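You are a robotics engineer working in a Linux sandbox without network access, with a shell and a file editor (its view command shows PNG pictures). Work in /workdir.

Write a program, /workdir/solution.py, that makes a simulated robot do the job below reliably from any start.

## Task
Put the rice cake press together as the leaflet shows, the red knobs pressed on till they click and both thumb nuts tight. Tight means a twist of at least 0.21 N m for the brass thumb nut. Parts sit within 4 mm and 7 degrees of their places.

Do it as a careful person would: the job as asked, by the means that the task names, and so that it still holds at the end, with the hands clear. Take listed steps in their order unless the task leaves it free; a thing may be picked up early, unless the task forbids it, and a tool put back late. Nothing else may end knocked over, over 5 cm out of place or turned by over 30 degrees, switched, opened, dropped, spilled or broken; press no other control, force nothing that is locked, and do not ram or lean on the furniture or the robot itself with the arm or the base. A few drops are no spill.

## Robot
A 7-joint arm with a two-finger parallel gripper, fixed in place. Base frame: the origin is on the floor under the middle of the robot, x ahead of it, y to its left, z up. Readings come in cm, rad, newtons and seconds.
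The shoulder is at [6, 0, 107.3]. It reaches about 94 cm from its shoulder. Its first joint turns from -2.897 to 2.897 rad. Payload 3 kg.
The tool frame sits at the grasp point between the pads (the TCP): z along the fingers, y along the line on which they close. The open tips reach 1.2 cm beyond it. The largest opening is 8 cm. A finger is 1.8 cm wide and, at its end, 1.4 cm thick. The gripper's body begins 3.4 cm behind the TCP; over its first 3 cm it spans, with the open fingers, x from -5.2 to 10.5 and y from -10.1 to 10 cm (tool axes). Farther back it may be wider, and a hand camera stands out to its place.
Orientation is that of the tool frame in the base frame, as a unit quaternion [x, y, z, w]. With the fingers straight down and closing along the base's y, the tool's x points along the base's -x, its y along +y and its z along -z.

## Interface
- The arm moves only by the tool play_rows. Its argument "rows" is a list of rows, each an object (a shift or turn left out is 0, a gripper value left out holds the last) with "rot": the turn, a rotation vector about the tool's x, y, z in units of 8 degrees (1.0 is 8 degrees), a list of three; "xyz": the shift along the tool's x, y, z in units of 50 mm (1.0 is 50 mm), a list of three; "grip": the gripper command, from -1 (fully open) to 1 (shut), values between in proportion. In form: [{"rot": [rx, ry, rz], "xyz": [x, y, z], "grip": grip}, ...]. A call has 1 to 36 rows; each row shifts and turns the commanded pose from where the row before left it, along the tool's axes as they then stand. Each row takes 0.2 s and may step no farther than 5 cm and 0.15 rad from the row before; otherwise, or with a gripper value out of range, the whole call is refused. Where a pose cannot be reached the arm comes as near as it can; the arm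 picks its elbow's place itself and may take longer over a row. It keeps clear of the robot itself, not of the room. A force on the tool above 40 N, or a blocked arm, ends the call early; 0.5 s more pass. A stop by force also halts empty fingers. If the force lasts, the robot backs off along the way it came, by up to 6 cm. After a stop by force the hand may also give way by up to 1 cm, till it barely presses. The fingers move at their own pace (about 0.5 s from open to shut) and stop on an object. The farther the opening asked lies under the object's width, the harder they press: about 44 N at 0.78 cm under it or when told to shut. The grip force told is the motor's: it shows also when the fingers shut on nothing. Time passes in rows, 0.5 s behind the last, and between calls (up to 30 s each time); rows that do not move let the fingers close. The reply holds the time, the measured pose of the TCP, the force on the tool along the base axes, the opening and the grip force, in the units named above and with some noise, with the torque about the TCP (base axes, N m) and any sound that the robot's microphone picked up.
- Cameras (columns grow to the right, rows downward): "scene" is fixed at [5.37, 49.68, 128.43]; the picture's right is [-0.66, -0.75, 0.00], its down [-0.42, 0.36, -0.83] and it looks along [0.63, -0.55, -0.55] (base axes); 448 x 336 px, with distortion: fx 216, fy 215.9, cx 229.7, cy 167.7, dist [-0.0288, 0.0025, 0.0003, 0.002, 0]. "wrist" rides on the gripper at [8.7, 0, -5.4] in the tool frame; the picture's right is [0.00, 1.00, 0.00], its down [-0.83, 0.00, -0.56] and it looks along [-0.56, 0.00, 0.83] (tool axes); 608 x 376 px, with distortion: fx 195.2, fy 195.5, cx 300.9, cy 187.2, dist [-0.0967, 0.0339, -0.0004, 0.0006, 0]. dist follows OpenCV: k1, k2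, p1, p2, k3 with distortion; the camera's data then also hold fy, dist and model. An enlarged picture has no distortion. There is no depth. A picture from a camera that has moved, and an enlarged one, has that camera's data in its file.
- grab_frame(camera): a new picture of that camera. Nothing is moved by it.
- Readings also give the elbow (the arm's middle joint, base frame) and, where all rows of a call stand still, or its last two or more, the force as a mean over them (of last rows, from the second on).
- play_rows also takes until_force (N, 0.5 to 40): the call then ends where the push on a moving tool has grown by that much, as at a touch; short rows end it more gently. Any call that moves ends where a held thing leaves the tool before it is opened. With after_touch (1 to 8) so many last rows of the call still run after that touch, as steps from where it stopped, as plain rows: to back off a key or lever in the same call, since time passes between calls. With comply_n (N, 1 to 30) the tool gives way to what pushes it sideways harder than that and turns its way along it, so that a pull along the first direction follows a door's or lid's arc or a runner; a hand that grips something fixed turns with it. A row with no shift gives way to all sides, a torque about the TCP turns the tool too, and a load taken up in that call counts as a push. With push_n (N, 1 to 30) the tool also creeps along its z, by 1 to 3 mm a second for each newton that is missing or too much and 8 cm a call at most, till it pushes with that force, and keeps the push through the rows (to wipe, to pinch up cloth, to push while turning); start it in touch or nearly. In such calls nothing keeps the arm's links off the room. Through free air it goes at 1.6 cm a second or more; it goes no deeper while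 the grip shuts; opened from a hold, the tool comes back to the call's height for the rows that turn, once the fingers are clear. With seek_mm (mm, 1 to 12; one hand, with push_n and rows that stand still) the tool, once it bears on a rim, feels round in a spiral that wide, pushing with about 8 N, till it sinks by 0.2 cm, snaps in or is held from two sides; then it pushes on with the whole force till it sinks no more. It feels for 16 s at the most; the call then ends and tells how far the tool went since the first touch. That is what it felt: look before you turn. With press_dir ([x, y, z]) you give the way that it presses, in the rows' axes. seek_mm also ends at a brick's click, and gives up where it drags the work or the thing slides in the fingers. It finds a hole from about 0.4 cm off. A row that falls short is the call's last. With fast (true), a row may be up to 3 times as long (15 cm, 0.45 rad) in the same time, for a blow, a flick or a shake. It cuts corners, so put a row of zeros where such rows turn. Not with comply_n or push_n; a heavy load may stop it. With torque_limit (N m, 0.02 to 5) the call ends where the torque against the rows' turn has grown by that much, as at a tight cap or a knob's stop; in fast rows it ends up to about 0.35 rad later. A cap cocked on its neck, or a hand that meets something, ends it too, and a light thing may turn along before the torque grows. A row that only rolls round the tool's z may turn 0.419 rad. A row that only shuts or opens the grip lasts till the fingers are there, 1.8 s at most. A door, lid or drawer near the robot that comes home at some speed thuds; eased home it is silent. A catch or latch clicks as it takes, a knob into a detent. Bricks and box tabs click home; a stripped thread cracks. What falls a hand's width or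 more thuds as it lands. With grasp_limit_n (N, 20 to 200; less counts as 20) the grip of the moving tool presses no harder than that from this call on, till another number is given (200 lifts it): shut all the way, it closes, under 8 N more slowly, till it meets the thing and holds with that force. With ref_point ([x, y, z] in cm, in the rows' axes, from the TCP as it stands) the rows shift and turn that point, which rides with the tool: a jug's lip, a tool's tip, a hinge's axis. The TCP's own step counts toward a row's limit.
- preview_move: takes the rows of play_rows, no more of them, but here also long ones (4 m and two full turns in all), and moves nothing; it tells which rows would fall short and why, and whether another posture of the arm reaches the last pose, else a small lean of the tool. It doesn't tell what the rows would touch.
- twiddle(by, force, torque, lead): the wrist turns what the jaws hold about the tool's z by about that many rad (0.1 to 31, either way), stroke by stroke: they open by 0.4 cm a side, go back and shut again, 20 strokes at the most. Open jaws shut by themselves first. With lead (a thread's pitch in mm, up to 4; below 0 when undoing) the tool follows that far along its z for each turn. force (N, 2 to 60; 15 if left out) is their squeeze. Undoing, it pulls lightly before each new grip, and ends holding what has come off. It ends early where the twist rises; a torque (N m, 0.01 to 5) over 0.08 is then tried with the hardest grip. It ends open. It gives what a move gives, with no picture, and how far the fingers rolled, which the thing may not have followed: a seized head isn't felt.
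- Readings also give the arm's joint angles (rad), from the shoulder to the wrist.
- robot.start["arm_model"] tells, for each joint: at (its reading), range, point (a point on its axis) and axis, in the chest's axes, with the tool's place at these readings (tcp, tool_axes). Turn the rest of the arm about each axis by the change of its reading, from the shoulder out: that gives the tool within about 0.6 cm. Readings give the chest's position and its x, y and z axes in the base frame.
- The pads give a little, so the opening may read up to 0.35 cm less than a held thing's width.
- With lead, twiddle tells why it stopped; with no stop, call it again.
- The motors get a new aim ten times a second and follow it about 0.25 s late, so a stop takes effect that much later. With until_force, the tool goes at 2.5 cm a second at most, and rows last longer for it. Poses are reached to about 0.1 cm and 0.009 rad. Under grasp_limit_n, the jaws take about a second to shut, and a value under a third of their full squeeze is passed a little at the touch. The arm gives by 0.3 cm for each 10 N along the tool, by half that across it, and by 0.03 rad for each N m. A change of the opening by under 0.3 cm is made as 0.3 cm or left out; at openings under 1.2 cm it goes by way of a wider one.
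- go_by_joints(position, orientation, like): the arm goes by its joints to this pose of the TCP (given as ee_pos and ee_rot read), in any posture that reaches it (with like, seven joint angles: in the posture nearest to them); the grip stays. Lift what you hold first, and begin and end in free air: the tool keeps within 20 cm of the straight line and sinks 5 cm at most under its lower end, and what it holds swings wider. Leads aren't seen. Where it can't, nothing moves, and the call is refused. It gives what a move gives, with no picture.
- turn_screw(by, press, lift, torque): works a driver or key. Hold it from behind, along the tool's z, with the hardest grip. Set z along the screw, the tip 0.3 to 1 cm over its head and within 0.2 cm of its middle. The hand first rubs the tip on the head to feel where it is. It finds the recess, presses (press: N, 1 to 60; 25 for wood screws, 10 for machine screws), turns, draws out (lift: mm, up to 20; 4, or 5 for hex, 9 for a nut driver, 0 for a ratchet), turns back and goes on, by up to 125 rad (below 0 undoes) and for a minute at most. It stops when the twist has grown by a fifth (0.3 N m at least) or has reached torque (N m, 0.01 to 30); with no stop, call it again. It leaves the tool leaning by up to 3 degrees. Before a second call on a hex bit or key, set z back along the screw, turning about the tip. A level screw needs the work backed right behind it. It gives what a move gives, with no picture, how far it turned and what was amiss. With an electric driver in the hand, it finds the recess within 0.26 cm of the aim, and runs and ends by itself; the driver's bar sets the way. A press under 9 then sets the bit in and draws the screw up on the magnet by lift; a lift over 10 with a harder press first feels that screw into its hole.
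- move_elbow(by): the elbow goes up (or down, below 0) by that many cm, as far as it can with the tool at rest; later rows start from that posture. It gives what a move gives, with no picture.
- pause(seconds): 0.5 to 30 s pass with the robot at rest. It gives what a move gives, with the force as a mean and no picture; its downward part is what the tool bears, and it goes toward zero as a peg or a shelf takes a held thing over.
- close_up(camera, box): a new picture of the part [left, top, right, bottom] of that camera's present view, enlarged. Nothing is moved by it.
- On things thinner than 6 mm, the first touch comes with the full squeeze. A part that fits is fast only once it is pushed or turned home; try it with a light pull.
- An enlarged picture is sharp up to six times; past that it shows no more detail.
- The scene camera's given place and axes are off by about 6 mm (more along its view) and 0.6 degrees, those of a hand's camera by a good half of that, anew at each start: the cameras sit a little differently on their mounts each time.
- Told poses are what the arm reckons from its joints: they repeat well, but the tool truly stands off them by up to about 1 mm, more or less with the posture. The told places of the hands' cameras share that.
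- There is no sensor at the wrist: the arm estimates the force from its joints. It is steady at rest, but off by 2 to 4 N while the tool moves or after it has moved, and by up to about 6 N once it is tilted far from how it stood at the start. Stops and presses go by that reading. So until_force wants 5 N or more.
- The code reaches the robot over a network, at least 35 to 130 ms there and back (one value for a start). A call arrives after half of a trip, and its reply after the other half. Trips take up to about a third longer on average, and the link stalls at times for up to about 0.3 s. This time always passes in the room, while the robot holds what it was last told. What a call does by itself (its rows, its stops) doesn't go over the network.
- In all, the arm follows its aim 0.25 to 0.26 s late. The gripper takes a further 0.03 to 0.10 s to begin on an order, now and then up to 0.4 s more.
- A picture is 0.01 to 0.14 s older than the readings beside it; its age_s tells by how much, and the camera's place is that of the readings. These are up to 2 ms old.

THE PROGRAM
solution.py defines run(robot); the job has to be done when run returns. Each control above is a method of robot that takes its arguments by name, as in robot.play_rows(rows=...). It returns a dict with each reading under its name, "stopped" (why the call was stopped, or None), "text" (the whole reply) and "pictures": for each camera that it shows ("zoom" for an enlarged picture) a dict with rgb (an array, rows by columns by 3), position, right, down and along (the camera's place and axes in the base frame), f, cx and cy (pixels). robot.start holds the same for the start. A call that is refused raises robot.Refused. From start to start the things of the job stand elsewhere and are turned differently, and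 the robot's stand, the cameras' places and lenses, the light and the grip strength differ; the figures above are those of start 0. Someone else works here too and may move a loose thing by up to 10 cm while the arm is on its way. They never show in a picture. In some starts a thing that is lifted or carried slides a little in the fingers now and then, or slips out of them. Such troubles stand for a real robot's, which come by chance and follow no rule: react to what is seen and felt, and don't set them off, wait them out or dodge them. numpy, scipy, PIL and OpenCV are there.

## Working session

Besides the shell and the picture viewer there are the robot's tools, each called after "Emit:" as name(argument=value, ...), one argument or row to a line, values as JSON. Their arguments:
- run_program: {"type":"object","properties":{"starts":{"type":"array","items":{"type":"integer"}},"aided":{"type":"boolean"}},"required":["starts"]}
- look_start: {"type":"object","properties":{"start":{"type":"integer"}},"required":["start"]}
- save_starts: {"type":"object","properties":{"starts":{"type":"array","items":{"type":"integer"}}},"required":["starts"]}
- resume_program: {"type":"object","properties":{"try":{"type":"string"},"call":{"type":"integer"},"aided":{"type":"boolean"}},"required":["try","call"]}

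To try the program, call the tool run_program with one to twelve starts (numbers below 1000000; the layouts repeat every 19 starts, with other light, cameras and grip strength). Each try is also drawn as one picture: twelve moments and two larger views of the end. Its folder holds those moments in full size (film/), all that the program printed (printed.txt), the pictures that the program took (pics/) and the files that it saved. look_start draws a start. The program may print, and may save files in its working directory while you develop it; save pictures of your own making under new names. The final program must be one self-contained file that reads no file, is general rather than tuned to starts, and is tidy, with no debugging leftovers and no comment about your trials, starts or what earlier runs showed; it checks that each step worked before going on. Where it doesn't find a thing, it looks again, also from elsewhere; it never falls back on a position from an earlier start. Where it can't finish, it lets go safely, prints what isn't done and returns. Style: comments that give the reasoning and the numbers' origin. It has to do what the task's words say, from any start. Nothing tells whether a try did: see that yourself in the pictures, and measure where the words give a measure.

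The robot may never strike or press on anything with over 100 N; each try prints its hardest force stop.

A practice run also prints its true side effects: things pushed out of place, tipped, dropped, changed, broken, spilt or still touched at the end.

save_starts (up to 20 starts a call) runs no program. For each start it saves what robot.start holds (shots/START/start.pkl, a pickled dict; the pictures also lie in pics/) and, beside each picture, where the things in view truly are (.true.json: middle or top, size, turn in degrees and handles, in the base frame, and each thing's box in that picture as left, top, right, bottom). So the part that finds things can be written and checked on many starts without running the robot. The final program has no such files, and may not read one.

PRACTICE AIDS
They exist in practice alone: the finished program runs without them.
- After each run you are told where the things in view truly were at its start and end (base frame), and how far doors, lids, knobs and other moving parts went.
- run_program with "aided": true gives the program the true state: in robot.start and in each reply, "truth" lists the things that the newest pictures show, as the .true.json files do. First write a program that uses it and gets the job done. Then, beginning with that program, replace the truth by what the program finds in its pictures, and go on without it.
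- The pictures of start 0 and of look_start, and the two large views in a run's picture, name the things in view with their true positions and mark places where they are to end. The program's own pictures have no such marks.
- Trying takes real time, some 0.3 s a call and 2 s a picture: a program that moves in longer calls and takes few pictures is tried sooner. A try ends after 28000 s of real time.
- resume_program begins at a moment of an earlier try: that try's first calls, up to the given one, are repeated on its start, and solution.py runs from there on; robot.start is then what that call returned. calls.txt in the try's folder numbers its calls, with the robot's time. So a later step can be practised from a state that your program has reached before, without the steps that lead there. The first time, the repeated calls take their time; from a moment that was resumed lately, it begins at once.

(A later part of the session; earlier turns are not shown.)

```bash
cd /workdir && cat src/10_head.py src/20_view.py src/40_fit.py
```

```text
"""Puts the rice cake press together as its leaflet shows.

Lengths are in cm, angles in degrees unless said otherwise, places in the base frame. The parts'
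sizes were measured in enlarged pictures; where the parts lie is always found by looking.
"""
import itertools

import cv2
import numpy as np
from scipy import ndimage
from scipy.optimize import least_squares
from scipy.spatial import cKDTree
from scipy.spatial.transform import Rotation

UP = np.array([0.0, 0.0, 1.0])
TABLE = 73.0                                # height of the work table's top
SHOULDER = np.array([6.0, 0.0, 107.3])

# A part's own frame has its origin in the middle of its underside, z up and x along a bar.
POST_X = (-15.2, 15.2)
CUP_X = (-10.2, -3.4, 3.4, 10.2)
# flat parts: length, width, thickness, holes as (place along the bar, radius)
SLABS = {
    "base": (35.0, 8.5, 1.0, []),
    "plate": (33.6, 6.0, 1.0, [(x, 0.465) for x in POST_X] + [(x, 2.447) for x in CUP_X]),
    "press bar": (33.6, 3.2, 1.2, [(x, 0.88) for x in POST_X] + [(x, 0.49) for x in CUP_X]),
    "top bar": (33.6, 2.4, 1.2, [(x, 0.475) for x in POST_X]),
    "holder": (10.0, 4.0, 1.2, []),
}
# round parts: their steps from the foot up, as (radius, height of the step's top)
TURNED = {
    "ring": [(2.39, 2.4)],
    "tamper": [(2.12, 1.6), (0.9, 5.0), (0.4, 7.4)],
    "tube": [(0.8, 10.5)],
    "knob": [(1.09, 1.9)],
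    "nut": [(1.5, 1.6)],
    "post": [(0.4, 16.2)],                  # measured from the base's underside
}
# where each part is taken: its width there, and the height of the fingertips over its foot
GRIPS = {"plate": (6.0, 0.25), "press bar": (3.2, 0.25), "top bar": (2.4, 0.25),
         "ring": (4.78, 1.2),               # the tips stay over the plate, which is 1 cm thick
         "tamper": (1.8, 3.35),             # by the shaft, with the pin's tip clear of the palm
         "tube": (1.6, 9.0),                # by its very top, since the post will stand out of it
         "knob": (2.18, 0.3), "nut": (3.0, 0.45)}
# The leaflet's steps: the part, its places along the base, and the heights of its foot over the
# table at which it meets what it goes onto and at which it is home.
STEPS = {
    "plate": ((0.0,), (16.2,), 1.0),
    "ring": (CUP_X, (2.0,), 1.0),
    "tamper": (CUP_X, (3.4,), 1.0),
    "tube": (POST_X, (16.2,), 2.0),
    "press bar": ((0.0,), (16.2, 12.5, 8.4), 6.0),
    "knob": (CUP_X, (8.4,), 7.2),
    "top bar": ((0.0,), (16.2,), 12.5),
    "nut": (POST_X, (16.2,), 13.7),
}


def heading(yaw):
    return np.array([np.cos(np.radians(yaw)), np.sin(np.radians(yaw)), 0.0])


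def bearing(vector):
    return float(np.degrees(np.arctan2(vector[1], vector[0])))


def azimuth(p):
    return bearing(p - SHOULDER)


def about_z(yaw):
    return Rotation.from_rotvec(np.multiply.outer(np.radians(yaw), UP))


def wrap(angle, low=-180.0, period=360.0):
    return (angle - low) % period + low


def at_height(p, z):
    return np.array([p[0], p[1], z], float)


def flat_distance(a, b):
    return float(np.hypot(a[0] - b[0], a[1] - b[1]))


def height_of(kind):
    return SLABS[kind][2] if kind in SLABS else TURNED[kind][-1][1]


def hand_down(yaw, tilt=0.0):
    """Fingers down. The camera looks toward `yaw`; `tilt` swings the fingertips that way."""
    return about_z(yaw) * Rotation.from_rotvec(np.multiply.outer(np.radians(180.0 - tilt), [0.0, 1.0, 0.0]))


class Pose:
    """A place and a turn."""

    def __init__(self, place=(0.0, 0.0, 0.0), turn=Rotation.identity()):
        self.place = np.array(place, float)
        self.turn = turn

    def __mul__(self, other):
        return Pose(self.apply(other.place), self.turn * other.turn)

    def apply(self, points):
        return np.asarray(points) @ self.turn.as_matrix().T + self.place

    def inv(self):
        return Pose(-self.turn.inv().apply(self.place), self.turn.inv())

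    def shifted(self, by):
        return Pose(self.place + by, self.turn)

    def nudged(self, twist):
        """Shifted and turned in its own axes by six numbers (cm and rad)."""
        return self * Pose(twist[:3], Rotation.from_rotvec(twist[3:]))

    def axis(self, index):
        return self.turn.as_matrix()[:, index]

    @property
    def yaw(self):
        """Read off the y axis, which stays level when the hand tilts."""
        return wrap(bearing(self.axis(1)) - 90.0)


def standing(place, yaw=0.0):
    return Pose(place, about_z(yaw))


# ---------------------------------------------------------------- pictures

# Colour mixes that are zero on the table's wood in light or shade, once a picture is divided by
# the wood's colour. Being linear, they keep an edge where it is under blur.
WHITE = np.array([-1.0, 0.0, 1.0], np.float32)
GREEN = np.array([-1.0, 1.0, 0.0], np.float32)
RED = -GREEN
YELLOW = np.array([0.5, 0.5, -1.0], np.float32)
BRIGHT = np.array([1.0, 1.0, 1.0], np.float32) / 3
ANY = np.zeros(3, np.float32)               # stands for a change of any colour, either way


def sample(image, pixels):
    pixels = np.clip(pixels, -9, 9999).astype(np.float32)
    return cv2.remap(image, pixels[..., 0], pixels[..., 1], cv2.INTER_LINEAR, borderMode=cv2.BORDER_REPLICATE)


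def told_pose(picture):
    axes = np.stack([picture[name] for name in ("right", "down", "along")], 1)
    return Pose(picture["position"], Rotation.from_matrix(axes))


def wood_colour(rgb):
    """The table's colour in a picture: the commonest brown."""
    px = cv2.blur(np.asarray(rgb, np.float32), (3, 3))[::3, ::3].reshape(-1, 3) + 1.0
    hue = np.log(px[:, :2] / px[:, 1:])
    brown = (hue[:, 0] > 0.12) & (hue[:, 0] < 0.6) & (hue[:, 1] > 0.22) & (hue[:, 1] < 0.85) & (px[:, 1] > 40)
    if brown.sum() < 200:
        return np.array([160.0, 120.0, 76.0], np.float32)
    px, hue = px[brown], hue[brown]
    middle = np.median(hue, axis=0)
    for _ in range(4):
        near = np.linalg.norm(hue - middle, axis=1) < 0.06
        if near.any():
            middle = hue[near].mean(axis=0)
    return np.median(px[near] if near.any() else px, axis=0).astype(np.float32)


def exposure(image):
    """How bright the table comes out in this picture, since the camera sets its own exposure."""
    px = image[::4, ::4].reshape(-1, 3)
    bright = px @ BRIGHT
    table = np.ptp(px, axis=1) < 0.12 * bright
    return float(np.clip(np.percentile(bright[table], 60), 0.6, 1.4)) if table.mean() > 0.1 else 1.0


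class View:
    """A picture, scaled by the table's colour, with the pose of its camera (right, down, along)."""

    def __init__(self, picture, camera, wood, tool=None):
        self.image = np.asarray(picture["rgb"], np.float32) / wood
        self.image /= exposure(self.image)
        self.camera = camera
        self.tool = tool                    # where the hand stood, if the camera rides on it
        self.focal = np.array([picture["f"], picture.get("fy", picture["f"])], float)
        self.centre = np.array([picture["cx"], picture["cy"]], float)
        self.dist = picture.get("dist")

    @property
    def place(self):
        return self.camera.place

    def slopes(self, points):
        d = (points - self.place) @ self.camera.turn.as_matrix()
        return d[..., :2] / np.maximum(d[..., 2:], 1e-3)

    def project(self, points):
        s = self.slopes(points)
        if self.dist is not None:
            s = np.clip(s, -5.0, 5.0)
            k1, k2, p1, p2, _ = self.dist
            x, y = s[..., 0], s[..., 1]
            r2 = x * x + y * y
            k = 1 + k1 * r2 + k2 * r2 * r2
            s = np.stack([x * k + 2 * p1 * x * y + p2 * (r2 + 2 * x * x),
                          y * k + 2 * p2 * x * y + p1 * (r2 + 2 * y * y)], -1)
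        return self.centre + self.focal * s

    def grain(self, points):
        """The size of a pixel at these points."""
        return ((points - self.place) @ self.camera.axis(2)) / self.focal[0]

    def holds(self, points, margin=2.0):
        """Which points lie within the picture's frame."""
        uv = self.project(points)
        size = np.array(self.image.shape[1::-1])
        return ((uv > margin) & (uv < size - 1 - margin) & (np.abs(self.slopes(points)) < 2.0)).all(-1)

    def shows(self, points):
        """Which points lie in the picture and above the part of it that the fingers take up."""
        seen = self.holds(points)
        return seen if self.tool is None else seen & (self.slopes(points)[..., 1] < 0.24)

    def colours(self, points):
        """The picture's colours at a two-dimensional array of points."""
        return sample(self.image, self.project(points))


class Plan:
    """A level plane as seen from straight above, each place from the view most nearly over it."""

    def __init__(self, views, middle, z, half, step):
        self.step = step
        self.corner = at_height(middle, z) - [half, half, 0.0]
        ticks = np.arange(0.0, 2 * half + step / 2, step, dtype=np.float32)
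        self.points = self.corner + np.stack([*np.meshgrid(ticks, ticks), np.zeros((len(ticks),) * 2)], -1)
        self.image = np.ones(self.points.shape, np.float32)
        self.slant = np.full(self.points.shape[:2], np.inf)
        for view in views:
            slant = np.linalg.norm(self.points[..., :2] - view.place[:2], axis=-1) / (view.place[2] - z)
            better = view.shows(self.points) & (slant < self.slant)
            self.image[better] = view.colours(self.points)[better]
            self.slant[better] = slant[better]
        self.seen = np.isfinite(self.slant)
        self.bright = self.image @ BRIGHT

    def hue(self, mix):
        """How much of a colour each place has, whatever its light."""
        return (self.image @ mix) / (self.bright + 0.1)

    def point(self, col, row):
        return self.corner + [col * self.step, row * self.step, 0.0]

    def sample(self, field, points):
        cells = (np.asarray(points)[..., :2] - self.corner[:2]) / self.step
        return ndimage.map_coordinates(field.astype(np.float32), [cells[..., 1], cells[..., 0]], order=1)

    def kernel(self, inner, outer):
        n = int(outer / self.step) + 1
        r = np.hypot(*np.mgrid[-n:n + 1, -n:n + 1]) * self.step
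        return ((r >= inner) & (r <= outer)).astype(np.uint8)

    def around(self, field, inner, outer):
        """The mean of a field over a ring about each place."""
        kernel = self.kernel(inner, outer).astype(np.float32)
        return cv2.filter2D(field.astype(np.float32), -1, kernel / kernel.sum())

    def opened(self, mask, radius):
        return cv2.morphologyEx(mask.astype(np.uint8), cv2.MORPH_OPEN, self.kernel(0, radius))

    def closed(self, mask, radius):
        return cv2.morphologyEx(mask.astype(np.uint8), cv2.MORPH_CLOSE, self.kernel(0, radius))

    def peaks(self, score, least, apart):
        """Places and scores of the local maxima; a flat top counts by its middle."""
        score = np.where(self.seen, score, 0).astype(np.float32)
        size = 2 * int(apart / self.step) + 1
        top = (score > least) & (score > cv2.dilate(score, np.ones((size, size), np.uint8)) - 0.02)
        count, labels, _, middles = cv2.connectedComponentsWithStats(top.astype(np.uint8))
        found = sorted(((float(score[labels == i].max()), *middles[i]) for i in range(1, count)), reverse=True)
        kept = []
        for value, col, row in found:
            if all(flat_distance(self.point(col, row), p) > apart for p, _ in kept):
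                kept.append((self.point(col, row), value))
        return kept

    def patches(self, mask):
        """Middle, yaw, length, width and area of each patch of a mask."""
        for outline in cv2.findContours(mask.astype(np.uint8), cv2.RETR_EXTERNAL, cv2.CHAIN_APPROX_SIMPLE)[0]:
            (col, row), (a, b), yaw = cv2.minAreaRect(outline)
            yield (self.point(col, row), yaw if a > b else yaw + 90, (max(a, b) + 1) * self.step,
                   (min(a, b) + 1) * self.step, cv2.contourArea(outline) * self.step ** 2)

    def wood(self):
        return self.seen & (np.abs(self.hue(WHITE)) < 0.22) & (np.abs(self.hue(GREEN)) < 0.22)

    def neutral(self):
        """White plastic, paper and bare steel."""
        return (self.hue(WHITE) > 0.24) & (np.abs(self.hue(GREEN) - 0.15) < 0.2)

    def brassy(self):
        """Yellow paint and brass, which glints greenish pale."""
        green = self.hue(GREEN)
        return (self.hue(YELLOW) + 1.5 * green > 0.25) & (green < 0.35) & (self.hue(WHITE) < 0.15)


# ---------------------------------------------------------------- measuring things by their edges

# An edge is a row of points, each with the edge's direction, the direction across it and the
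# colour mix that falls off that way: an array of shape (points, 4, 3) in the part's own frame.

def rim(radius, z, mix=ANY, x=0.0, hole=False):
    angles = np.linspace(0, 2 * np.pi, int(np.clip(30 * radius, 24, 60)), endpoint=False)
    out = np.stack([np.cos(angles), np.sin(angles), 0 * angles], 1)
    return np.stack([radius * out + [x, 0, z], np.cross(UP, out), -out if hole else out, 0 * out + mix], 1)


def straight(start, end, out, mix=ANY, spacing=0.25):
    start, end = np.array(start, float), np.array(end, float)
    length = np.linalg.norm(end - start)
    points = np.linspace(start, end, max(3, int(length / spacing)))
    return np.stack(np.broadcast_arrays(points, (end - start) / length, np.array(out, float), mix), 1)


def flanks(radius, low, high, eye, mix=ANY, spacing=0.12):
    """The two outlines of an upright cylinder as seen from `eye`."""
    away = np.hypot(eye[0], eye[1])
    if away < radius + 2.0:
        return np.zeros((0, 4, 3))
    outs = [heading(bearing(eye) + side * np.degrees(np.arccos(radius / away))) for side in (-1, 1)]
    return np.vstack([straight(radius * o + low * UP, radius * o + high * UP, o, mix, spacing) for o in outs])


def facing(edges, eye):
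    """How far the wall under each point of a top edge is turned to the eye, as a slope."""
    sight = eye - edges[:, 0]
    return (sight * edges[:, 2]).sum(1) / np.abs(sight[:, 2])


def slab_edges(kind, eye):
    length, width, top, holes = SLABS[kind]
    mix = {"plate": GREEN, "press bar": YELLOW}.get(kind, ANY)
    x, y = length / 2, width / 2
    edges = np.vstack([straight([0.2 - x, s * y, top], [x - 0.2, s * y, top], [0, s, 0], mix, 0.6) for s in (-1, 1)]
                      + [straight([s * x, 0.2 - y, top], [s * x, y - 0.2, top], [s, 0, 0], mix) for s in (-1, 1)])
    # Where a wall shows, its foot makes a second edge close by; so only edges over a hidden wall
    # count. Small holes are dark all over and count whole.
    edges = [edges[facing(edges, eye) < 0.01]]
    for at, radius in holes:
        hole = rim(radius, top, BRIGHT if radius < 1 else mix, at, hole=True)
        edges.append(hole if radius < 1 else hole[facing(hole, eye) < 0.01])
    return np.vstack(edges)


def edges_of(kind, eye):
    """The edges of a part that show from `eye`, which is given in the part's frame."""
    if kind in SLABS:
        return slab_edges(kind, eye)
    if kind == "cup":                       # one of the plate's large holes, from the plate's underside
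        return rim(2.447, 1.0, GREEN, hole=True)
    if kind == "pin":                       # all that shows of a tamper under the press bar
        return np.vstack([rim(0.2, 7.4), rim(0.4, 7.15)])
    if kind == "ring":
        return np.vstack([rim(2.39, 2.4), rim(2.19, 2.4)])
    if kind == "tamper":
        return np.vstack([rim(2.12, 1.6), rim(0.9, 5.0), rim(0.2, 7.4), flanks(2.12, 0.2, 1.5, eye),
                          flanks(0.4, 5.6, 7.0, eye)])
    if kind == "tube":
        return np.vstack([rim(0.8, 10.41), rim(0.46, 10.41), flanks(0.8, 0.2, 10.2, eye)])
    if kind == "knob":
        crown = rim(1.09, 1.55, RED)
        foot = rim(1.09, 0.0, RED)
        return np.vstack([crown[facing(crown, eye) < 0.02], foot[facing(foot, eye) > 0.02],
                          flanks(1.09, 0.1, 1.4, eye, RED)])
    if kind == "nut":
        return np.vstack([rim(1.46, 1.6), rim(0.42, 1.6, BRIGHT, hole=True)])
    return np.vstack([rim(0.3, 16.2), rim(0.4, 16.1)])      # a post's flat tip and its chamfer


class Trace:
    """The edges of a part at a supposed pose, laid over one picture."""

    def __init__(self, view, kind, pose):
        edges = edges_of(kind, pose.inv().apply(view.place))
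        edges = edges[view.holds(pose.apply(edges[:, 0]))]
        self.view, self.points, self.mix = view, edges[:, 0], edges[:, 3]
        self.pixels, along, out = (view.project(pose.apply(self.points + 0.01 * d))
                                   for d in (0, edges[:, 1], edges[:, 2]))
        across = (along - self.pixels)[:, ::-1] * [1, -1]
        across *= np.where((across * (out - self.pixels)).sum(1) < 0, -1, 1)[:, None]
        self.across = across / (np.linalg.norm(across, axis=1)[:, None] + 1e-9)
        self.grain = view.grain(pose.apply(self.points))
        self.found = np.zeros(len(edges), bool)

    def fall(self, change):
        """How well a change of colour (points, samples, 3) suits each point."""
        signed = np.einsum("psc,pc->ps", change, self.mix)
        return np.where(self.mix.any(1)[:, None], signed, np.linalg.norm(change, axis=2) * 0.6)

    def score(self, pose, shifts, step):
        """For each shift of the part, how much of an edge lies under the points."""
        blur = max(0.8, 0.6 * step / np.median(self.grain))
        image = cv2.GaussianBlur(self.view.image, (0, 0), blur)
        pixels = self.view.project(pose.apply(self.points)[:, None] + shifts)
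        side = 1.2 * blur * self.across[:, None]
        fall = self.fall(sample(image, pixels - side) - sample(image, pixels + side))
        return (fall / (np.abs(fall) + 0.2)).sum(0)

    def snap(self, reach):
        """Moves each point to the best edge within `reach` of it, the nearer the better."""
        span = np.maximum(reach / self.grain, 2.5)
        ticks = np.linspace(-1.5, 1.5, 61)
        offsets = span[:, None] * ticks
        profile = sample(self.view.image, self.pixels[:, None] + offsets[..., None] * self.across[:, None])
        sigma = max(0.9 / np.median(span), 0.08) / 0.05
        fall = self.fall(-2.5 * sigma * ndimage.gaussian_filter1d(profile, sigma, axis=1, order=1))
        peak = (fall >= np.roll(fall, 1, 1)) & (fall > np.roll(fall, -1, 1)) & (np.abs(ticks) <= 1)
        best = (np.sqrt(np.maximum(fall, 0)) * peak * np.exp(-ticks ** 2)).argmax(1).clip(1, 59)
        rows = np.arange(len(best))
        a, b, c = (fall[rows, best + k] for k in (-1, 0, 1))
        between = np.clip((c - a) / (2 * (2 * b - a - c) + 1e-9), -1, 1)
        self.pixels = self.pixels + (span * (ticks[best] + 0.05 * between))[:, None] * self.across
        self.found = peak[rows, best] & (b > 0.05)      # the table's grain stays under 0.05
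        return self

    def misses(self, pose):
        """How far each edge that was found lies from the part's own."""
        miss = ((self.view.project(pose.apply(self.points)) - self.pixels) * self.across).sum(1)
        return (miss * self.grain)[self.found]

    def support(self, pose):
        """The share of the part's edges that the picture bears out."""
        near = np.abs(self.misses(pose)) < np.maximum(0.025, self.grain[self.found])
        return near.sum() / max(len(self.points), 20)


def shifts_in(first, second, half, step):
    ticks = np.arange(-half, half + step / 2, step)
    return (ticks[:, None, None] * first + ticks[None, :, None] * second).reshape(-1, 3)


def fit(views, kind, pose, free, shifts=None, step=0.05, reaches=(0.1, 0.06, 0.04)):
    """Fits a part's edges to pictures; returns its pose and how well they bear it out.

    `free` numbers the shifts and turns (in the part's axes) that may change. `shifts`, spaced by
    `step`, are tried first, since the edges are followed only as far as the first of `reaches`.
    """
    traces = [trace for trace in (Trace(view, kind, pose) for view in views) if len(trace.points) > 10]
    if not traces:
        return pose, 0.0
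    if shifts is not None:
        pose = pose.shifted(shifts[sum(trace.score(pose, shifts, step) for trace in traces).argmax()])
    basis = np.eye(6)[list(free)]
    for reach in reaches:
        traces = [trace.snap(reach) for trace in (Trace(view, kind, pose) for view in views) if len(trace.points) > 10]
        if sum(trace.found.sum() for trace in traces) < 12:
            return pose, 0.0

        def misses(x):
            # The last terms hold still whatever the edges leave open.
            moved = pose.nudged(x @ basis)
            return np.concatenate([trace.misses(moved) for trace in traces] + [0.05 * x])

        pose = pose.nudged(least_squares(misses, np.zeros(len(basis)), loss="cauchy", f_scale=reach / 4,
                                         x_scale="jac", max_nfev=8).x @ basis)
    return pose, float(np.mean([trace.support(pose) for trace in traces]))


def calibrate(views, mount, plate):
    """Finds how the camera sits on the hand from pictures of the resting plate taken all round it.

    Returns the mount, the plate's pose and the support of the worst picture.
    """
    basis = np.eye(6)[[0, 1, 5]]

    def placed(x):
        for view in views:
            view.camera = view.tool * mount.nudged(x[:6])
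        return plate.nudged(x[6:] @ basis)

    for reach in (1.4, 0.7, 0.3, 0.15, 0.08):
        placed(np.zeros(9))
        traces = [Trace(view, "plate", plate).snap(reach) for view in views]

        def misses(x):
            moved = placed(x)
            return np.concatenate([trace.misses(moved) for trace in traces] + [0.01 * x])

        x = least_squares(misses, np.zeros(9), loss="cauchy", f_scale=reach / 4, x_scale="jac", max_nfev=15).x
        plate, mount = placed(x), mount.nudged(x[:6])
    return mount, plate, min(trace.support(plate) for trace in traces)
```

```bash
cd /workdir && cat src/45_find.py src/50_room.py src/60_arm.py
```

```text
# ---------------------------------------------------------------- finding things

def slab_guesses(plan, kind):
    """Poses at which a flat part may lie in a plan taken at about the height of its top."""
    length, width = SLABS[kind][:2]
    if kind == "top bar":
        return top_bar_guesses(plan)
    if kind == "plate":
        mask = plan.closed(plan.hue(GREEN) > 0.45, 0.6)
    elif kind == "press bar":
        mask = plan.opened(plan.closed(plan.brassy(), 0.3), 0.6)
    else:
        mask = plan.opened(plan.neutral(), 2.5)
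    return [standing(at_height(middle, TABLE), yaw) for middle, yaw, a, b, area in plan.patches(mask)
            if abs(a - length) < 5 and abs(b - width) < 0.4 * width and area > 0.6 * length * width]


def top_bar_guesses(plan):
    """Its wood is much like the table's, so it is known by two dark holes with a redder strip between."""
    dark = 1 - plan.around(plan.bright, 0, 0.3) / (plan.around(plan.bright, 0.65, 1.0) + 0.02)
    red = plan.hue(RED)
    wooden = (np.abs(plan.around(plan.hue(WHITE), 0.65, 1.0)) < 0.3) & (plan.around(red, 0.65, 1.0) > 0.0)
    guesses = []
    for (a, dark_a), (b, dark_b) in itertools.combinations(plan.peaks(dark * wooden, 0.35, 1.0), 2):
        if abs(flat_distance(a, b) - 2 * POST_X[1]) < 0.6:
            strip = plan.sample(red, np.linspace(a, b, 30))
            if np.percentile(strip, 15) > 0.02 and np.median(strip) < 0.4:
                guesses.append((dark_a + dark_b, standing(at_height((a + b) / 2, TABLE), bearing(a - b))))
    return [pose for _, pose in sorted(guesses, key=lambda guess: -guess[0])[:6]]


def best_fit(views, kind, guesses):
    """The pose of a flat part, from the guess that its edges bear out best, or None."""
    fits = [fit([view], kind, guess, (0, 1, 5), shifts_in(guess.axis(0), guess.axis(1), 1.5, 0.25), 0.25,
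                (0.5, 0.25, 0.12))
            for guess in guesses for view in views if view.holds(guess.apply([[x, 0, 1] for x in POST_X])).all()]
    pose, support = max(fits, key=lambda found: found[1], default=(None, 0.0))
    log("slab", kind, [round(f[1], 2) for f in fits])  #dbg
    return pose if support > 0.55 else None


def find_table(plan, middle):
    """The outline of the wooden top that holds `middle`."""
    outlines = cv2.findContours(plan.opened(plan.wood(), 1.5), cv2.RETR_EXTERNAL, cv2.CHAIN_APPROX_SIMPLE)[0]
    hulls = [(plan.corner[:2] + cv2.convexHull(outline)[:, 0] * plan.step).astype(np.float32) for outline in outlines]
    return max(hulls, key=lambda hull: depth_in(hull, middle))


def depth_in(outline, place):
    return cv2.pointPolygonTest(outline, (float(place[0]), float(place[1])), True)


def find_leaflets(plan, base, table):
    """The foot of each white sheet that stands on the table: a pose with y toward its back, and its width."""
    on_base = (np.abs(base.inv().apply(plan.points)[..., :2]) < np.array(SLABS["base"][:2]) / 2 + 0.7).all(-1)
    printed = plan.seen & ~plan.wood() & ~on_base & (plan.around(plan.neutral(), 0, 4.0) > 0.2)
    paper = plan.opened(ndimage.binary_fill_holes(printed), 2.6)
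    leaflets = []
    for outline in cv2.findContours(paper, cv2.RETR_EXTERNAL, cv2.CHAIN_APPROX_NONE)[0]:
        points = np.array([plan.point(*cell) for cell in outline[:, 0] if depth_in(table, plan.point(*cell)) > 2])
        if len(points) * plan.step < 15:
            continue
        # The foot is the straight stretch of the outline that lies foremost.
        backs = [heading(azimuth(points.mean(0)) + turn) for turn in np.arange(-75, 75, 0.5)]
        back = max(backs, key=lambda back: (points @ back < (points @ back).min() + 0.5).sum())
        foot = points[points @ back < (points @ back).min() + 0.7]
        along = foot @ np.cross(back, UP)
        # Rounding the mask took 1 cm off each end; what is short of the sheet's 41 cm may lie on either side.
        width = np.ptp(along) + 2.0
        middle = (foot[along.argmin()] + foot[along.argmax()]) / 2
        middle += back * (np.median(foot @ back) - middle @ back)
        if width > 15:
            leaflets.append((standing(at_height(middle, TABLE), bearing(back) - 90), max(width, 82.0 - width)))
    return leaflets


def find_clutter(plan):
    """Points on the outline of large red things, such as the tape dispenser, which is under 8 cm high."""
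    outlines = cv2.findContours(plan.opened(plan.hue(RED) > 0.35, 0.8), cv2.RETR_EXTERNAL, cv2.CHAIN_APPROX_NONE)[0]
    return np.array([at_height(plan.point(*cell), TABLE + z) for outline in outlines for cell in outline[::8, 0]
                     for z in (2.0, 5.0, 8.0) if cv2.contourArea(outline) * plan.step ** 2 > 25]).reshape(-1, 3)


def ring_score(plan):
    # The wall mirrors the table; only the rim shows, as a thin pale circle round a dark floor.
    white = plan.image @ WHITE
    rim = cv2.morphologyEx(white, cv2.MORPH_TOPHAT, plan.kernel(0, 0.35))
    circle = plan.around(np.clip(rim / 0.12, 0, 1), 2.3 - 0.1, 2.3 + 0.1)
    return circle * (plan.around(white, 0, 1.7) < 0.2)


def tamper_score(plan):
    white = plan.neutral() & (plan.bright > 0.8)
    inside, outside = plan.around(white, 0.6, 2.0), plan.around(white, 2.5, 3.1)
    return (inside - outside) * (plan.around(plan.bright, 0.6, 2.0) > 1.15 * plan.around(plan.bright, 2.5, 3.1))


def tube_score(plan):
    # The mouth is a pale ring round a dark bore; so is a glinting nut, but that is yellowish.
    pale = np.clip(plan.image @ WHITE / 0.25, 0, 1)
    bore = plan.around(plan.bright, 0, 0.3) / (plan.around(plan.bright, 0.55, 0.75) + 0.02)
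    steel = plan.around(plan.brassy(), 0.55, 1.0) < 0.4
    return (plan.around(pale, 0.55, 0.75) - 0.7 * plan.around(pale, 1.1, 1.5)) * (bore < 0.5) * steel


def knob_score(plan):
    red = plan.hue(RED) > 0.6
    return plan.around(red, 0, 1.1) - 2 * plan.around(red, 1.9, 2.5) - plan.around(plan.neutral(), 1.9, 2.5) / 2


def nut_score(plan):
    brass = plan.brassy()
    return plan.around(brass, 0.6, 1.4) - 2 * plan.around(brass, 2.0, 2.5)


# round parts: how many there are, their score, and the height of what it looks for
ROUND = {"ring": (4, ring_score, 2.4), "tamper": (4, tamper_score, 1.3), "tube": (2, tube_score, 10.5),
         "knob": (4, knob_score, 1.0), "nut": (2, nut_score, 1.2)}


def find_round(view, kind, foot, middle, half):
    """The upright round parts of a kind that a view shows near `middle`, as (place, score)."""
    _, score, height = ROUND[kind]
    above = view.place[2] - foot - height
    step = float(np.clip(above / view.focal[0], 0.06, 0.13))
    plan = Plan([view], middle, foot + height, half, step)
    whole = plan.around(plan.seen, 0, 2.5 if kind in ("ring", "tamper") else 1.5) > 0.97
    return [(at_height(p, foot), value) for p, value in plan.peaks(score(plan) * whole, 0.55, 2.0)]


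# ---------------------------------------------------------------- room for the hand

# Boxes round the hand in the tool frame, as two corners; the fingers are added by their opening.
HAND = [((-2.35, -10.1, -5.5), (2.35, 10.1, -3.4)),     # the body, which widens toward the wrist
        ((-2.8, -10.2, -7.5), (2.8, 10.2, -5.5)),
        ((-3.2, -10.4, -12.6), (3.2, 10.4, -7.5)),
        ((-5.2, -1.8, -8.5), (0.0, 1.8, -3.4)),         # a plug's housing
        ((0.0, -2.1, -10.0), (11.0, 2.1, -3.9)),        # the camera on its stalk
        ((-2.5, -9.0, -19.0), (2.5, 9.0, -12.0))]       # the handle on the last link
LAST_LINK = (4.5, -10.2)                    # its radius, and where along the tool it begins
WRIST = (20.7, 8.8)                         # the wrist lies so far behind the TCP and beside the tool's axis
ARM_SPAN = (25.0, 71.5)                     # how near and how far from the shoulder the wrist can be
# The last joint allows -119 to 209 degrees between the hand's yaw and its azimuth; near those
# ends the elbow swings out.
TWIST = (-100.0, 190.0)
LEAFLET_LEAN, LEAFLET_TOP = 20.0, 100.0
CORNERS = np.array(list(itertools.product((0, 1), repeat=3)))


def twist(pose):
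    return wrap(pose.yaw - azimuth(pose.place), -135.0)


def wrist_of(places, fingers):
    """Where the wrist is for these TCP places and directions of the fingers."""
    behind = places - WRIST[0] * fingers
    inward = SHOULDER - behind
    inward = inward - (inward * fingers).sum(-1, keepdims=True) * fingers
    return behind + WRIST[1] * inward / np.linalg.norm(inward, axis=-1, keepdims=True)


def span(pose):
    return float(np.linalg.norm(wrist_of(pose.place, pose.axis(2)) - SHOULDER))


def within_reach(pose, spare=0.0):
    """The pose, drawn toward the robot as far as the arm needs."""
    for _ in range(60):
        if span(pose) <= ARM_SPAN[1] - spare:
            break
        pose = pose.shifted(-0.5 * heading(azimuth(pose.place)))
    return pose


def finger_boxes(opening):
    """A finger is 1.4 cm thick at its end and about 2.6 cm at its root."""
    return [((-x, side * opening / 2, z0), (x, side * (opening / 2 + thick), z1))
            for side in (-1, 1) for x, thick, z0, z1 in ((0.95, 1.4, -1.0, 1.2), (1.1, 2.6, -3.4, -1.0))]


def shell(kind):
    """Points on the outside of a part, close enough that no finger fits between them."""
    if kind in TURNED:
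        lows = [0.0] + [top for _, top in TURNED[kind]]
        return np.array([radius * heading(angle) + z * UP for (radius, top), low in zip(TURNED[kind], lows)
                         for z in np.linspace(top, low, int(top - low) + 1)
                         for angle in np.linspace(0, 360, max(6, int(9 * radius)), endpoint=False)])
    length, width, top, _ = SLABS[kind]
    points = [[x, y, top] for x in np.linspace(-length / 2, length / 2, int(length) + 1)
              for y in np.linspace(-width / 2, width / 2, int(width / 1.5) + 1)]
    return np.vstack([points] + [shell("post") + [x, 0, 0] for x in POST_X if kind == "base"])


SHELLS = {kind: shell(kind) for kind in [*SLABS, *TURNED]}


class Thing:
    """A part, where it was last seen."""

    def __init__(self, kind, pose, score=1.0):
        self.kind, self.pose, self.score = kind, pose, score
        self.fitted = kind == "base"

    def points(self):
        return self.pose.apply(SHELLS[self.kind])


class Room:
    """What stands on the table. All of it rises from the table, so a hand that is clear of it at
    some pose is also clear on the way straight down to that pose."""

    def __init__(self):
        self.things = []
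        self.leaflets = []
        self.clutter = np.zeros((0, 3))
        self.table = None

    def loose(self, kind):
        return [thing for thing in self.things if thing.kind == kind and not thing.fitted]

    def points(self, without=()):
        sets = [thing.points() for thing in self.things if thing not in without] + [self.clutter]
        slope = np.tan(np.radians(LEAFLET_LEAN))
        rise = LEAFLET_TOP - TABLE
        for foot, width in self.leaflets:
            sets += [foot.apply(np.linspace([x, 0, 0], [x, slope * rise, rise], 30)) for x in (-width / 2, width / 2)]
            sets.append(foot.apply(np.linspace([-width / 2, slope * rise, rise], [width / 2, slope * rise, rise], 42)))
        return np.vstack(sets)

    def leaflet_gap(self, points):
        """The distance of points from the leaflets, each a wedge with its prop behind it."""
        gap = np.full(points.shape[:-1], np.inf)
        lean = np.radians(LEAFLET_LEAN)
        for foot, width in self.leaflets:
            x, y, z = np.moveaxis(foot.inv().apply(points), -1, 0)
            faces = [z * np.sin(lean) - y * np.cos(lean), np.abs(x) - width / 2, z + TABLE - LEAFLET_TOP, y - 20.0]
            gap = np.minimum(gap, np.max(faces, axis=0))
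        return gap

    def gaps(self, poses, boxes, without=(), arm=True):
        """For each pose of the tool, the least distance (up to 5 cm) of its boxes from the room.

        With `arm`, the arm's last links count too, and so does the table.
        """
        places = np.array([pose.place for pose in poses])
        turns = np.array([pose.turn.as_matrix() for pose in poses])
        boxes = np.sort(np.array(boxes, float), axis=1)
        corners = boxes[:, CORNERS, np.arange(3)].reshape(-1, 3) @ turns.transpose(0, 2, 1) + places[:, None]
        gap = np.minimum(self.leaflet_gap(corners).min(1), 5.0)
        points = self.points(without)
        if arm:
            gap = np.minimum(gap, corners[..., 2].min(1) - TABLE)
            # The wrist and the forearm, as balls of 6.5 cm on the way to the shoulder.
            wrist = wrist_of(places, turns[..., 2])
            back = (SHOULDER - wrist) / np.linalg.norm(SHOULDER - wrist, axis=1, keepdims=True)
            for ball in (places - WRIST[0] * turns[..., 2], wrist, wrist + 7 * back, wrist + 14 * back):
                if len(points):
                    gap = np.minimum(gap, cKDTree(points).query(ball)[0] - 6.5)
                gap = np.minimum(gap, self.leaflet_gap(ball) - 6.5)
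        low, high = corners.min((0, 1)) - 5.0, corners.max((0, 1)) + 5.0
        points = points[((points > low) & (points < high)).all(1)]
        if not len(points):
            return gap
        local = ((points - places[:, None]) @ turns).astype(np.float32).transpose(2, 0, 1).copy()
        for first, last in boxes.astype(np.float32):
            out = [np.maximum(np.maximum(first[i] - local[i], local[i] - last[i]), 0) for i in range(3)]
            gap = np.minimum(gap, np.sqrt((out[0] ** 2 + out[1] ** 2 + out[2] ** 2).min(1)))
        if arm:
            beside = np.maximum(np.hypot(local[0], local[1]) - LAST_LINK[0], 0)
            gap = np.minimum(gap, np.hypot(beside, np.maximum(local[2] - LAST_LINK[1], 0)).min(1))
        return gap

    def hides(self, place, eye):
        """Whether the leaflet or the press stands in the line of sight from `eye` to `place`."""
        sight = np.linspace(place, eye, 80)
        press = [thing.points() for thing in self.things if thing.fitted]
        return self.leaflet_gap(sight).min() < 0 or bool(press and cKDTree(np.vstack(press)).query(sight)[0].min() < 0.9)


# ---------------------------------------------------------------- the arm and its camera

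class Trouble(Exception):
    """A step did not go as planned; it can be tried again after a new look."""


class Dropped(Trouble):
    """The part has left the fingers."""


def line(start, goal, step, least=1):
    """Poses on the straight way from one pose to another, a row apart."""
    turn = (start.turn.inv() * goal.turn).as_rotvec()
    count = max(least, int(np.ceil(max(np.linalg.norm(goal.place - start.place) / step, np.linalg.norm(turn) / 0.12))))
    return [Pose(start.place + f * (goal.place - start.place), start.turn * Rotation.from_rotvec(f * turn))
            for f in np.arange(1, count + 1) / count]


def swing(start, goal):
    """Poses on a way round the shoulder, on which the last joint stays within its range."""
    ends = np.array([[azimuth(p.place), flat_distance(p.place, SHOULDER), p.place[2], twist(p)] for p in (start, goal)])
    leans = [about_z(-p.yaw) * p.turn for p in (start, goal)]
    lean = (leans[0].inv() * leans[1]).as_rotvec()
    change = ends[1] - ends[0]
    length = np.linalg.norm([np.radians(change[0]) * ends[:, 1].max(), change[1], change[2]])
    count = max(1, int(np.ceil(max(length / 3.5, (np.radians(abs(change[0] + change[3])) + np.linalg.norm(lean)) / 0.13))))
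    poses = []
    for f in np.arange(count + 1) / count:
        around, out, z, twisted = ends[0] + f * change
        poses.append(Pose(at_height(SHOULDER + out * heading(around), z),
                          about_z(around + twisted) * leans[0] * Rotation.from_rotvec(f * lean)))
    return poses


class Arm:
    """Moves the tool. Each move is reckoned from the pose last read, so no error adds up."""

    def __init__(self, robot, room):
        self.robot, self.room = robot, room
        self.load = None                    # the thing in the fingers
        self.hold = None                    # its pose in the tool frame
        self.read(robot.start)

    def read(self, reply):
        self.reply = reply
        self.pose = Pose(reply["ee_pos"], Rotation.from_quat(reply["ee_rot"]))
        self.opening = float(reply["grip_width"])
        log_reply(reply)  #dbg
        return reply["stopped"]

    def follow(self, poses, rest=0, opening=None, **options):
        """Goes through the poses, a row each, and rests; returns why it was stopped, or None."""
        rows, last = [], self.pose
        for goal in poses + [poses[-1] if poses else last] * rest:
            for pose in line(last, goal, 4.8):
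                step = last.inv() * pose
                rows.append({"xyz": (step.place / 5).tolist(), "rot": (step.turn.as_rotvec(degrees=True) / 8).tolist()})
                last = pose
        if opening is not None:
            rows[0]["grip"] = float(np.clip(1 - opening / 4, -1, 1))
        for first in range(0, len(rows), 36):
            stopped = self.read(self.robot.play_rows(rows=rows[first:first + 36], **options))
            if stopped:
                return stopped
        return None

    def grip(self, opening):
        self.follow([], rest=3, opening=opening)

    def check(self, stopped):
        """Raises if the load is gone or a free move was stopped."""
        if self.load is not None and self.opening < GRIPS[self.load.kind][0] - 0.5:
            raise Dropped(f"the {self.load.kind} slipped out")
        if stopped:
            raise Trouble(f"a move was stopped: {stopped}")

    def move(self, goal, step=3.0, rest=0, **options):
        self.check(self.follow(line(self.pose, goal, step), rest, **options))

    def rise(self, by, step=1.0):
        self.move(self.pose.shifted(by * UP), step)

    def gaps(self, poses, opening=None, without=()):
        """The room left round the hand, its fingers and its load at these poses."""
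        boxes = finger_boxes(self.opening if opening is None else opening)
        if self.load is not None:
            points = self.hold.apply(SHELLS[self.load.kind])
            boxes.append((points.min(0), points.max(0)))
        without = [self.load, *without]
        return np.minimum(self.room.gaps(poses, HAND, without), self.room.gaps(poses, boxes, without, arm=False))

    def travel(self, goal, rest=0, opening=None):
        """Goes up, across and down, no higher than it takes to pass everything by 1.5 cm.

        Keeping low spares a part a long fall if it slips.
        """
        way = swing(self.pose, goal)
        widest = max(self.opening, opening or 0.0)
        # Where the way begins or ends close to something, it need not keep farther off than that.
        spare = np.clip(self.gaps([self.pose, goal], widest).min() - 0.1, 0.3, 1.5) if len(way) < 4 else 1.5
        floor = min(self.pose.place[2], goal.place[2])
        while True:
            across = [within_reach(Pose(at_height(p.place, max(p.place[2], floor)), p.turn)) for p in way]
            if floor > LEAFLET_TOP + 12 or self.gaps(across, widest).min() > spare:
                break
            floor += 1.5
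        ends = [line(a, b, 3.0) if np.linalg.norm(a.place - b.place) > 0.01 else []
                for a, b in ((self.pose, across[0]), (across[-1], goal))]
        # A row of rest at each corner keeps the arm from cutting it.
        poses = ends[0] + ends[0][-1:] + across[1:] + across[-1:] * bool(ends[1]) + ends[1]
        log("travel", goal.place, round(twist(goal)), "floor", round(floor, 1), len(poses))  #dbg
        self.check(self.follow(poses, rest, opening))
        if np.linalg.norm(self.pose.place - goal.place) > 0.6:
            self.move(goal, 1.5, rest)
        if np.linalg.norm(self.pose.place - goal.place) > 0.6:
            raise Trouble("the arm cannot get there")

    def settle(self, goal, probes=((0.0, 0.0, 0.0),), within=0.03):
        """Creeps to a pose until the `probes` (tool frame) lie `within` their places, seen from above.

        The joints stick and then jump by some 0.5 mm, so this takes a few tries.
        """
        for attempt in range(12):
            miss = np.linalg.norm((self.pose.apply(probes) - goal.apply(probes))[:, :2], axis=1).max()
            if miss < within * (1 + attempt / 10) and abs(self.pose.place[2] - goal.place[2]) < 0.12:
                break
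            share = 1.0 if miss > 0.15 else 0.6
            step = self.pose.inv() * goal
            self.move(self.pose.nudged(share * np.append(step.place, step.turn.as_rotvec())), rest=1)
        log("settled", attempt, round(miss, 3))  #dbg

    def lower(self, z, step=0.1, force=7.0):
        """Goes straight down until the TCP is at `z` or meets something; returns what is left of the way."""
        if self.pose.place[2] > z:
            self.follow(line(self.pose, Pose(at_height(self.pose.place, z), self.pose.turn), step), until_force=force)
            self.check(None)
        return self.pose.place[2] - z


class Eye:
    """The hand camera. The arm has to be at rest for a picture, which is up to 0.14 s old."""

    # as told: it looks at the fingers at 34.2 degrees
    TOLD = Pose([8.66, 0.0, -5.37], Rotation.from_euler("zy", [90.0, -34.2], degrees=True))

    def __init__(self, robot, arm):
        self.robot, self.arm = robot, arm
        self.lens = robot.start["pictures"]["wrist"]
        self.mount = self.TOLD
        self.wood = wood_colour(self.lens["rgb"])

    def view(self, picture):
        # The picture gives the hand's turn more finely than the readings do.
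        tool = Pose(self.arm.pose.place, (told_pose(picture) * self.TOLD.inv()).turn)
        return View(picture, tool * self.mount, self.wood, tool)

    def part(self, box):
        return self.view(self.robot.close_up(camera="wrist", box=[float(b) for b in box])["pictures"]["zoom"])

    def whole(self):
        return self.view(self.robot.grab_frame(camera="wrist")["pictures"]["wrist"])

    def on(self, points, margin=1.0):
        """An enlarged picture that holds these points with a margin, as far as the camera sees them."""
        lens = View(self.lens, self.arm.pose * self.mount, self.wood)
        points = (np.reshape(points, (-1, 1, 3)) + margin * np.vstack([np.eye(3), -np.eye(3)])).reshape(-1, 3)
        size = np.array(lens.image.shape[1::-1], float)
        pixels = np.clip(lens.project(points), 0, size)
        half = size / 2 * np.clip((np.ptp(pixels, axis=0) / size).max(), 1 / 6, 0.75)
        middle = np.clip((pixels.min(0) + pixels.max(0)) / 2, half, size - half)
        return self.part([*(middle - half), *(middle + half)])

    def above(self, place, turn, height):
        """The tool's pose that puts the camera `height` over a place."""
        return Pose(place + height * UP - turn.apply(self.mount.place), turn)
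```

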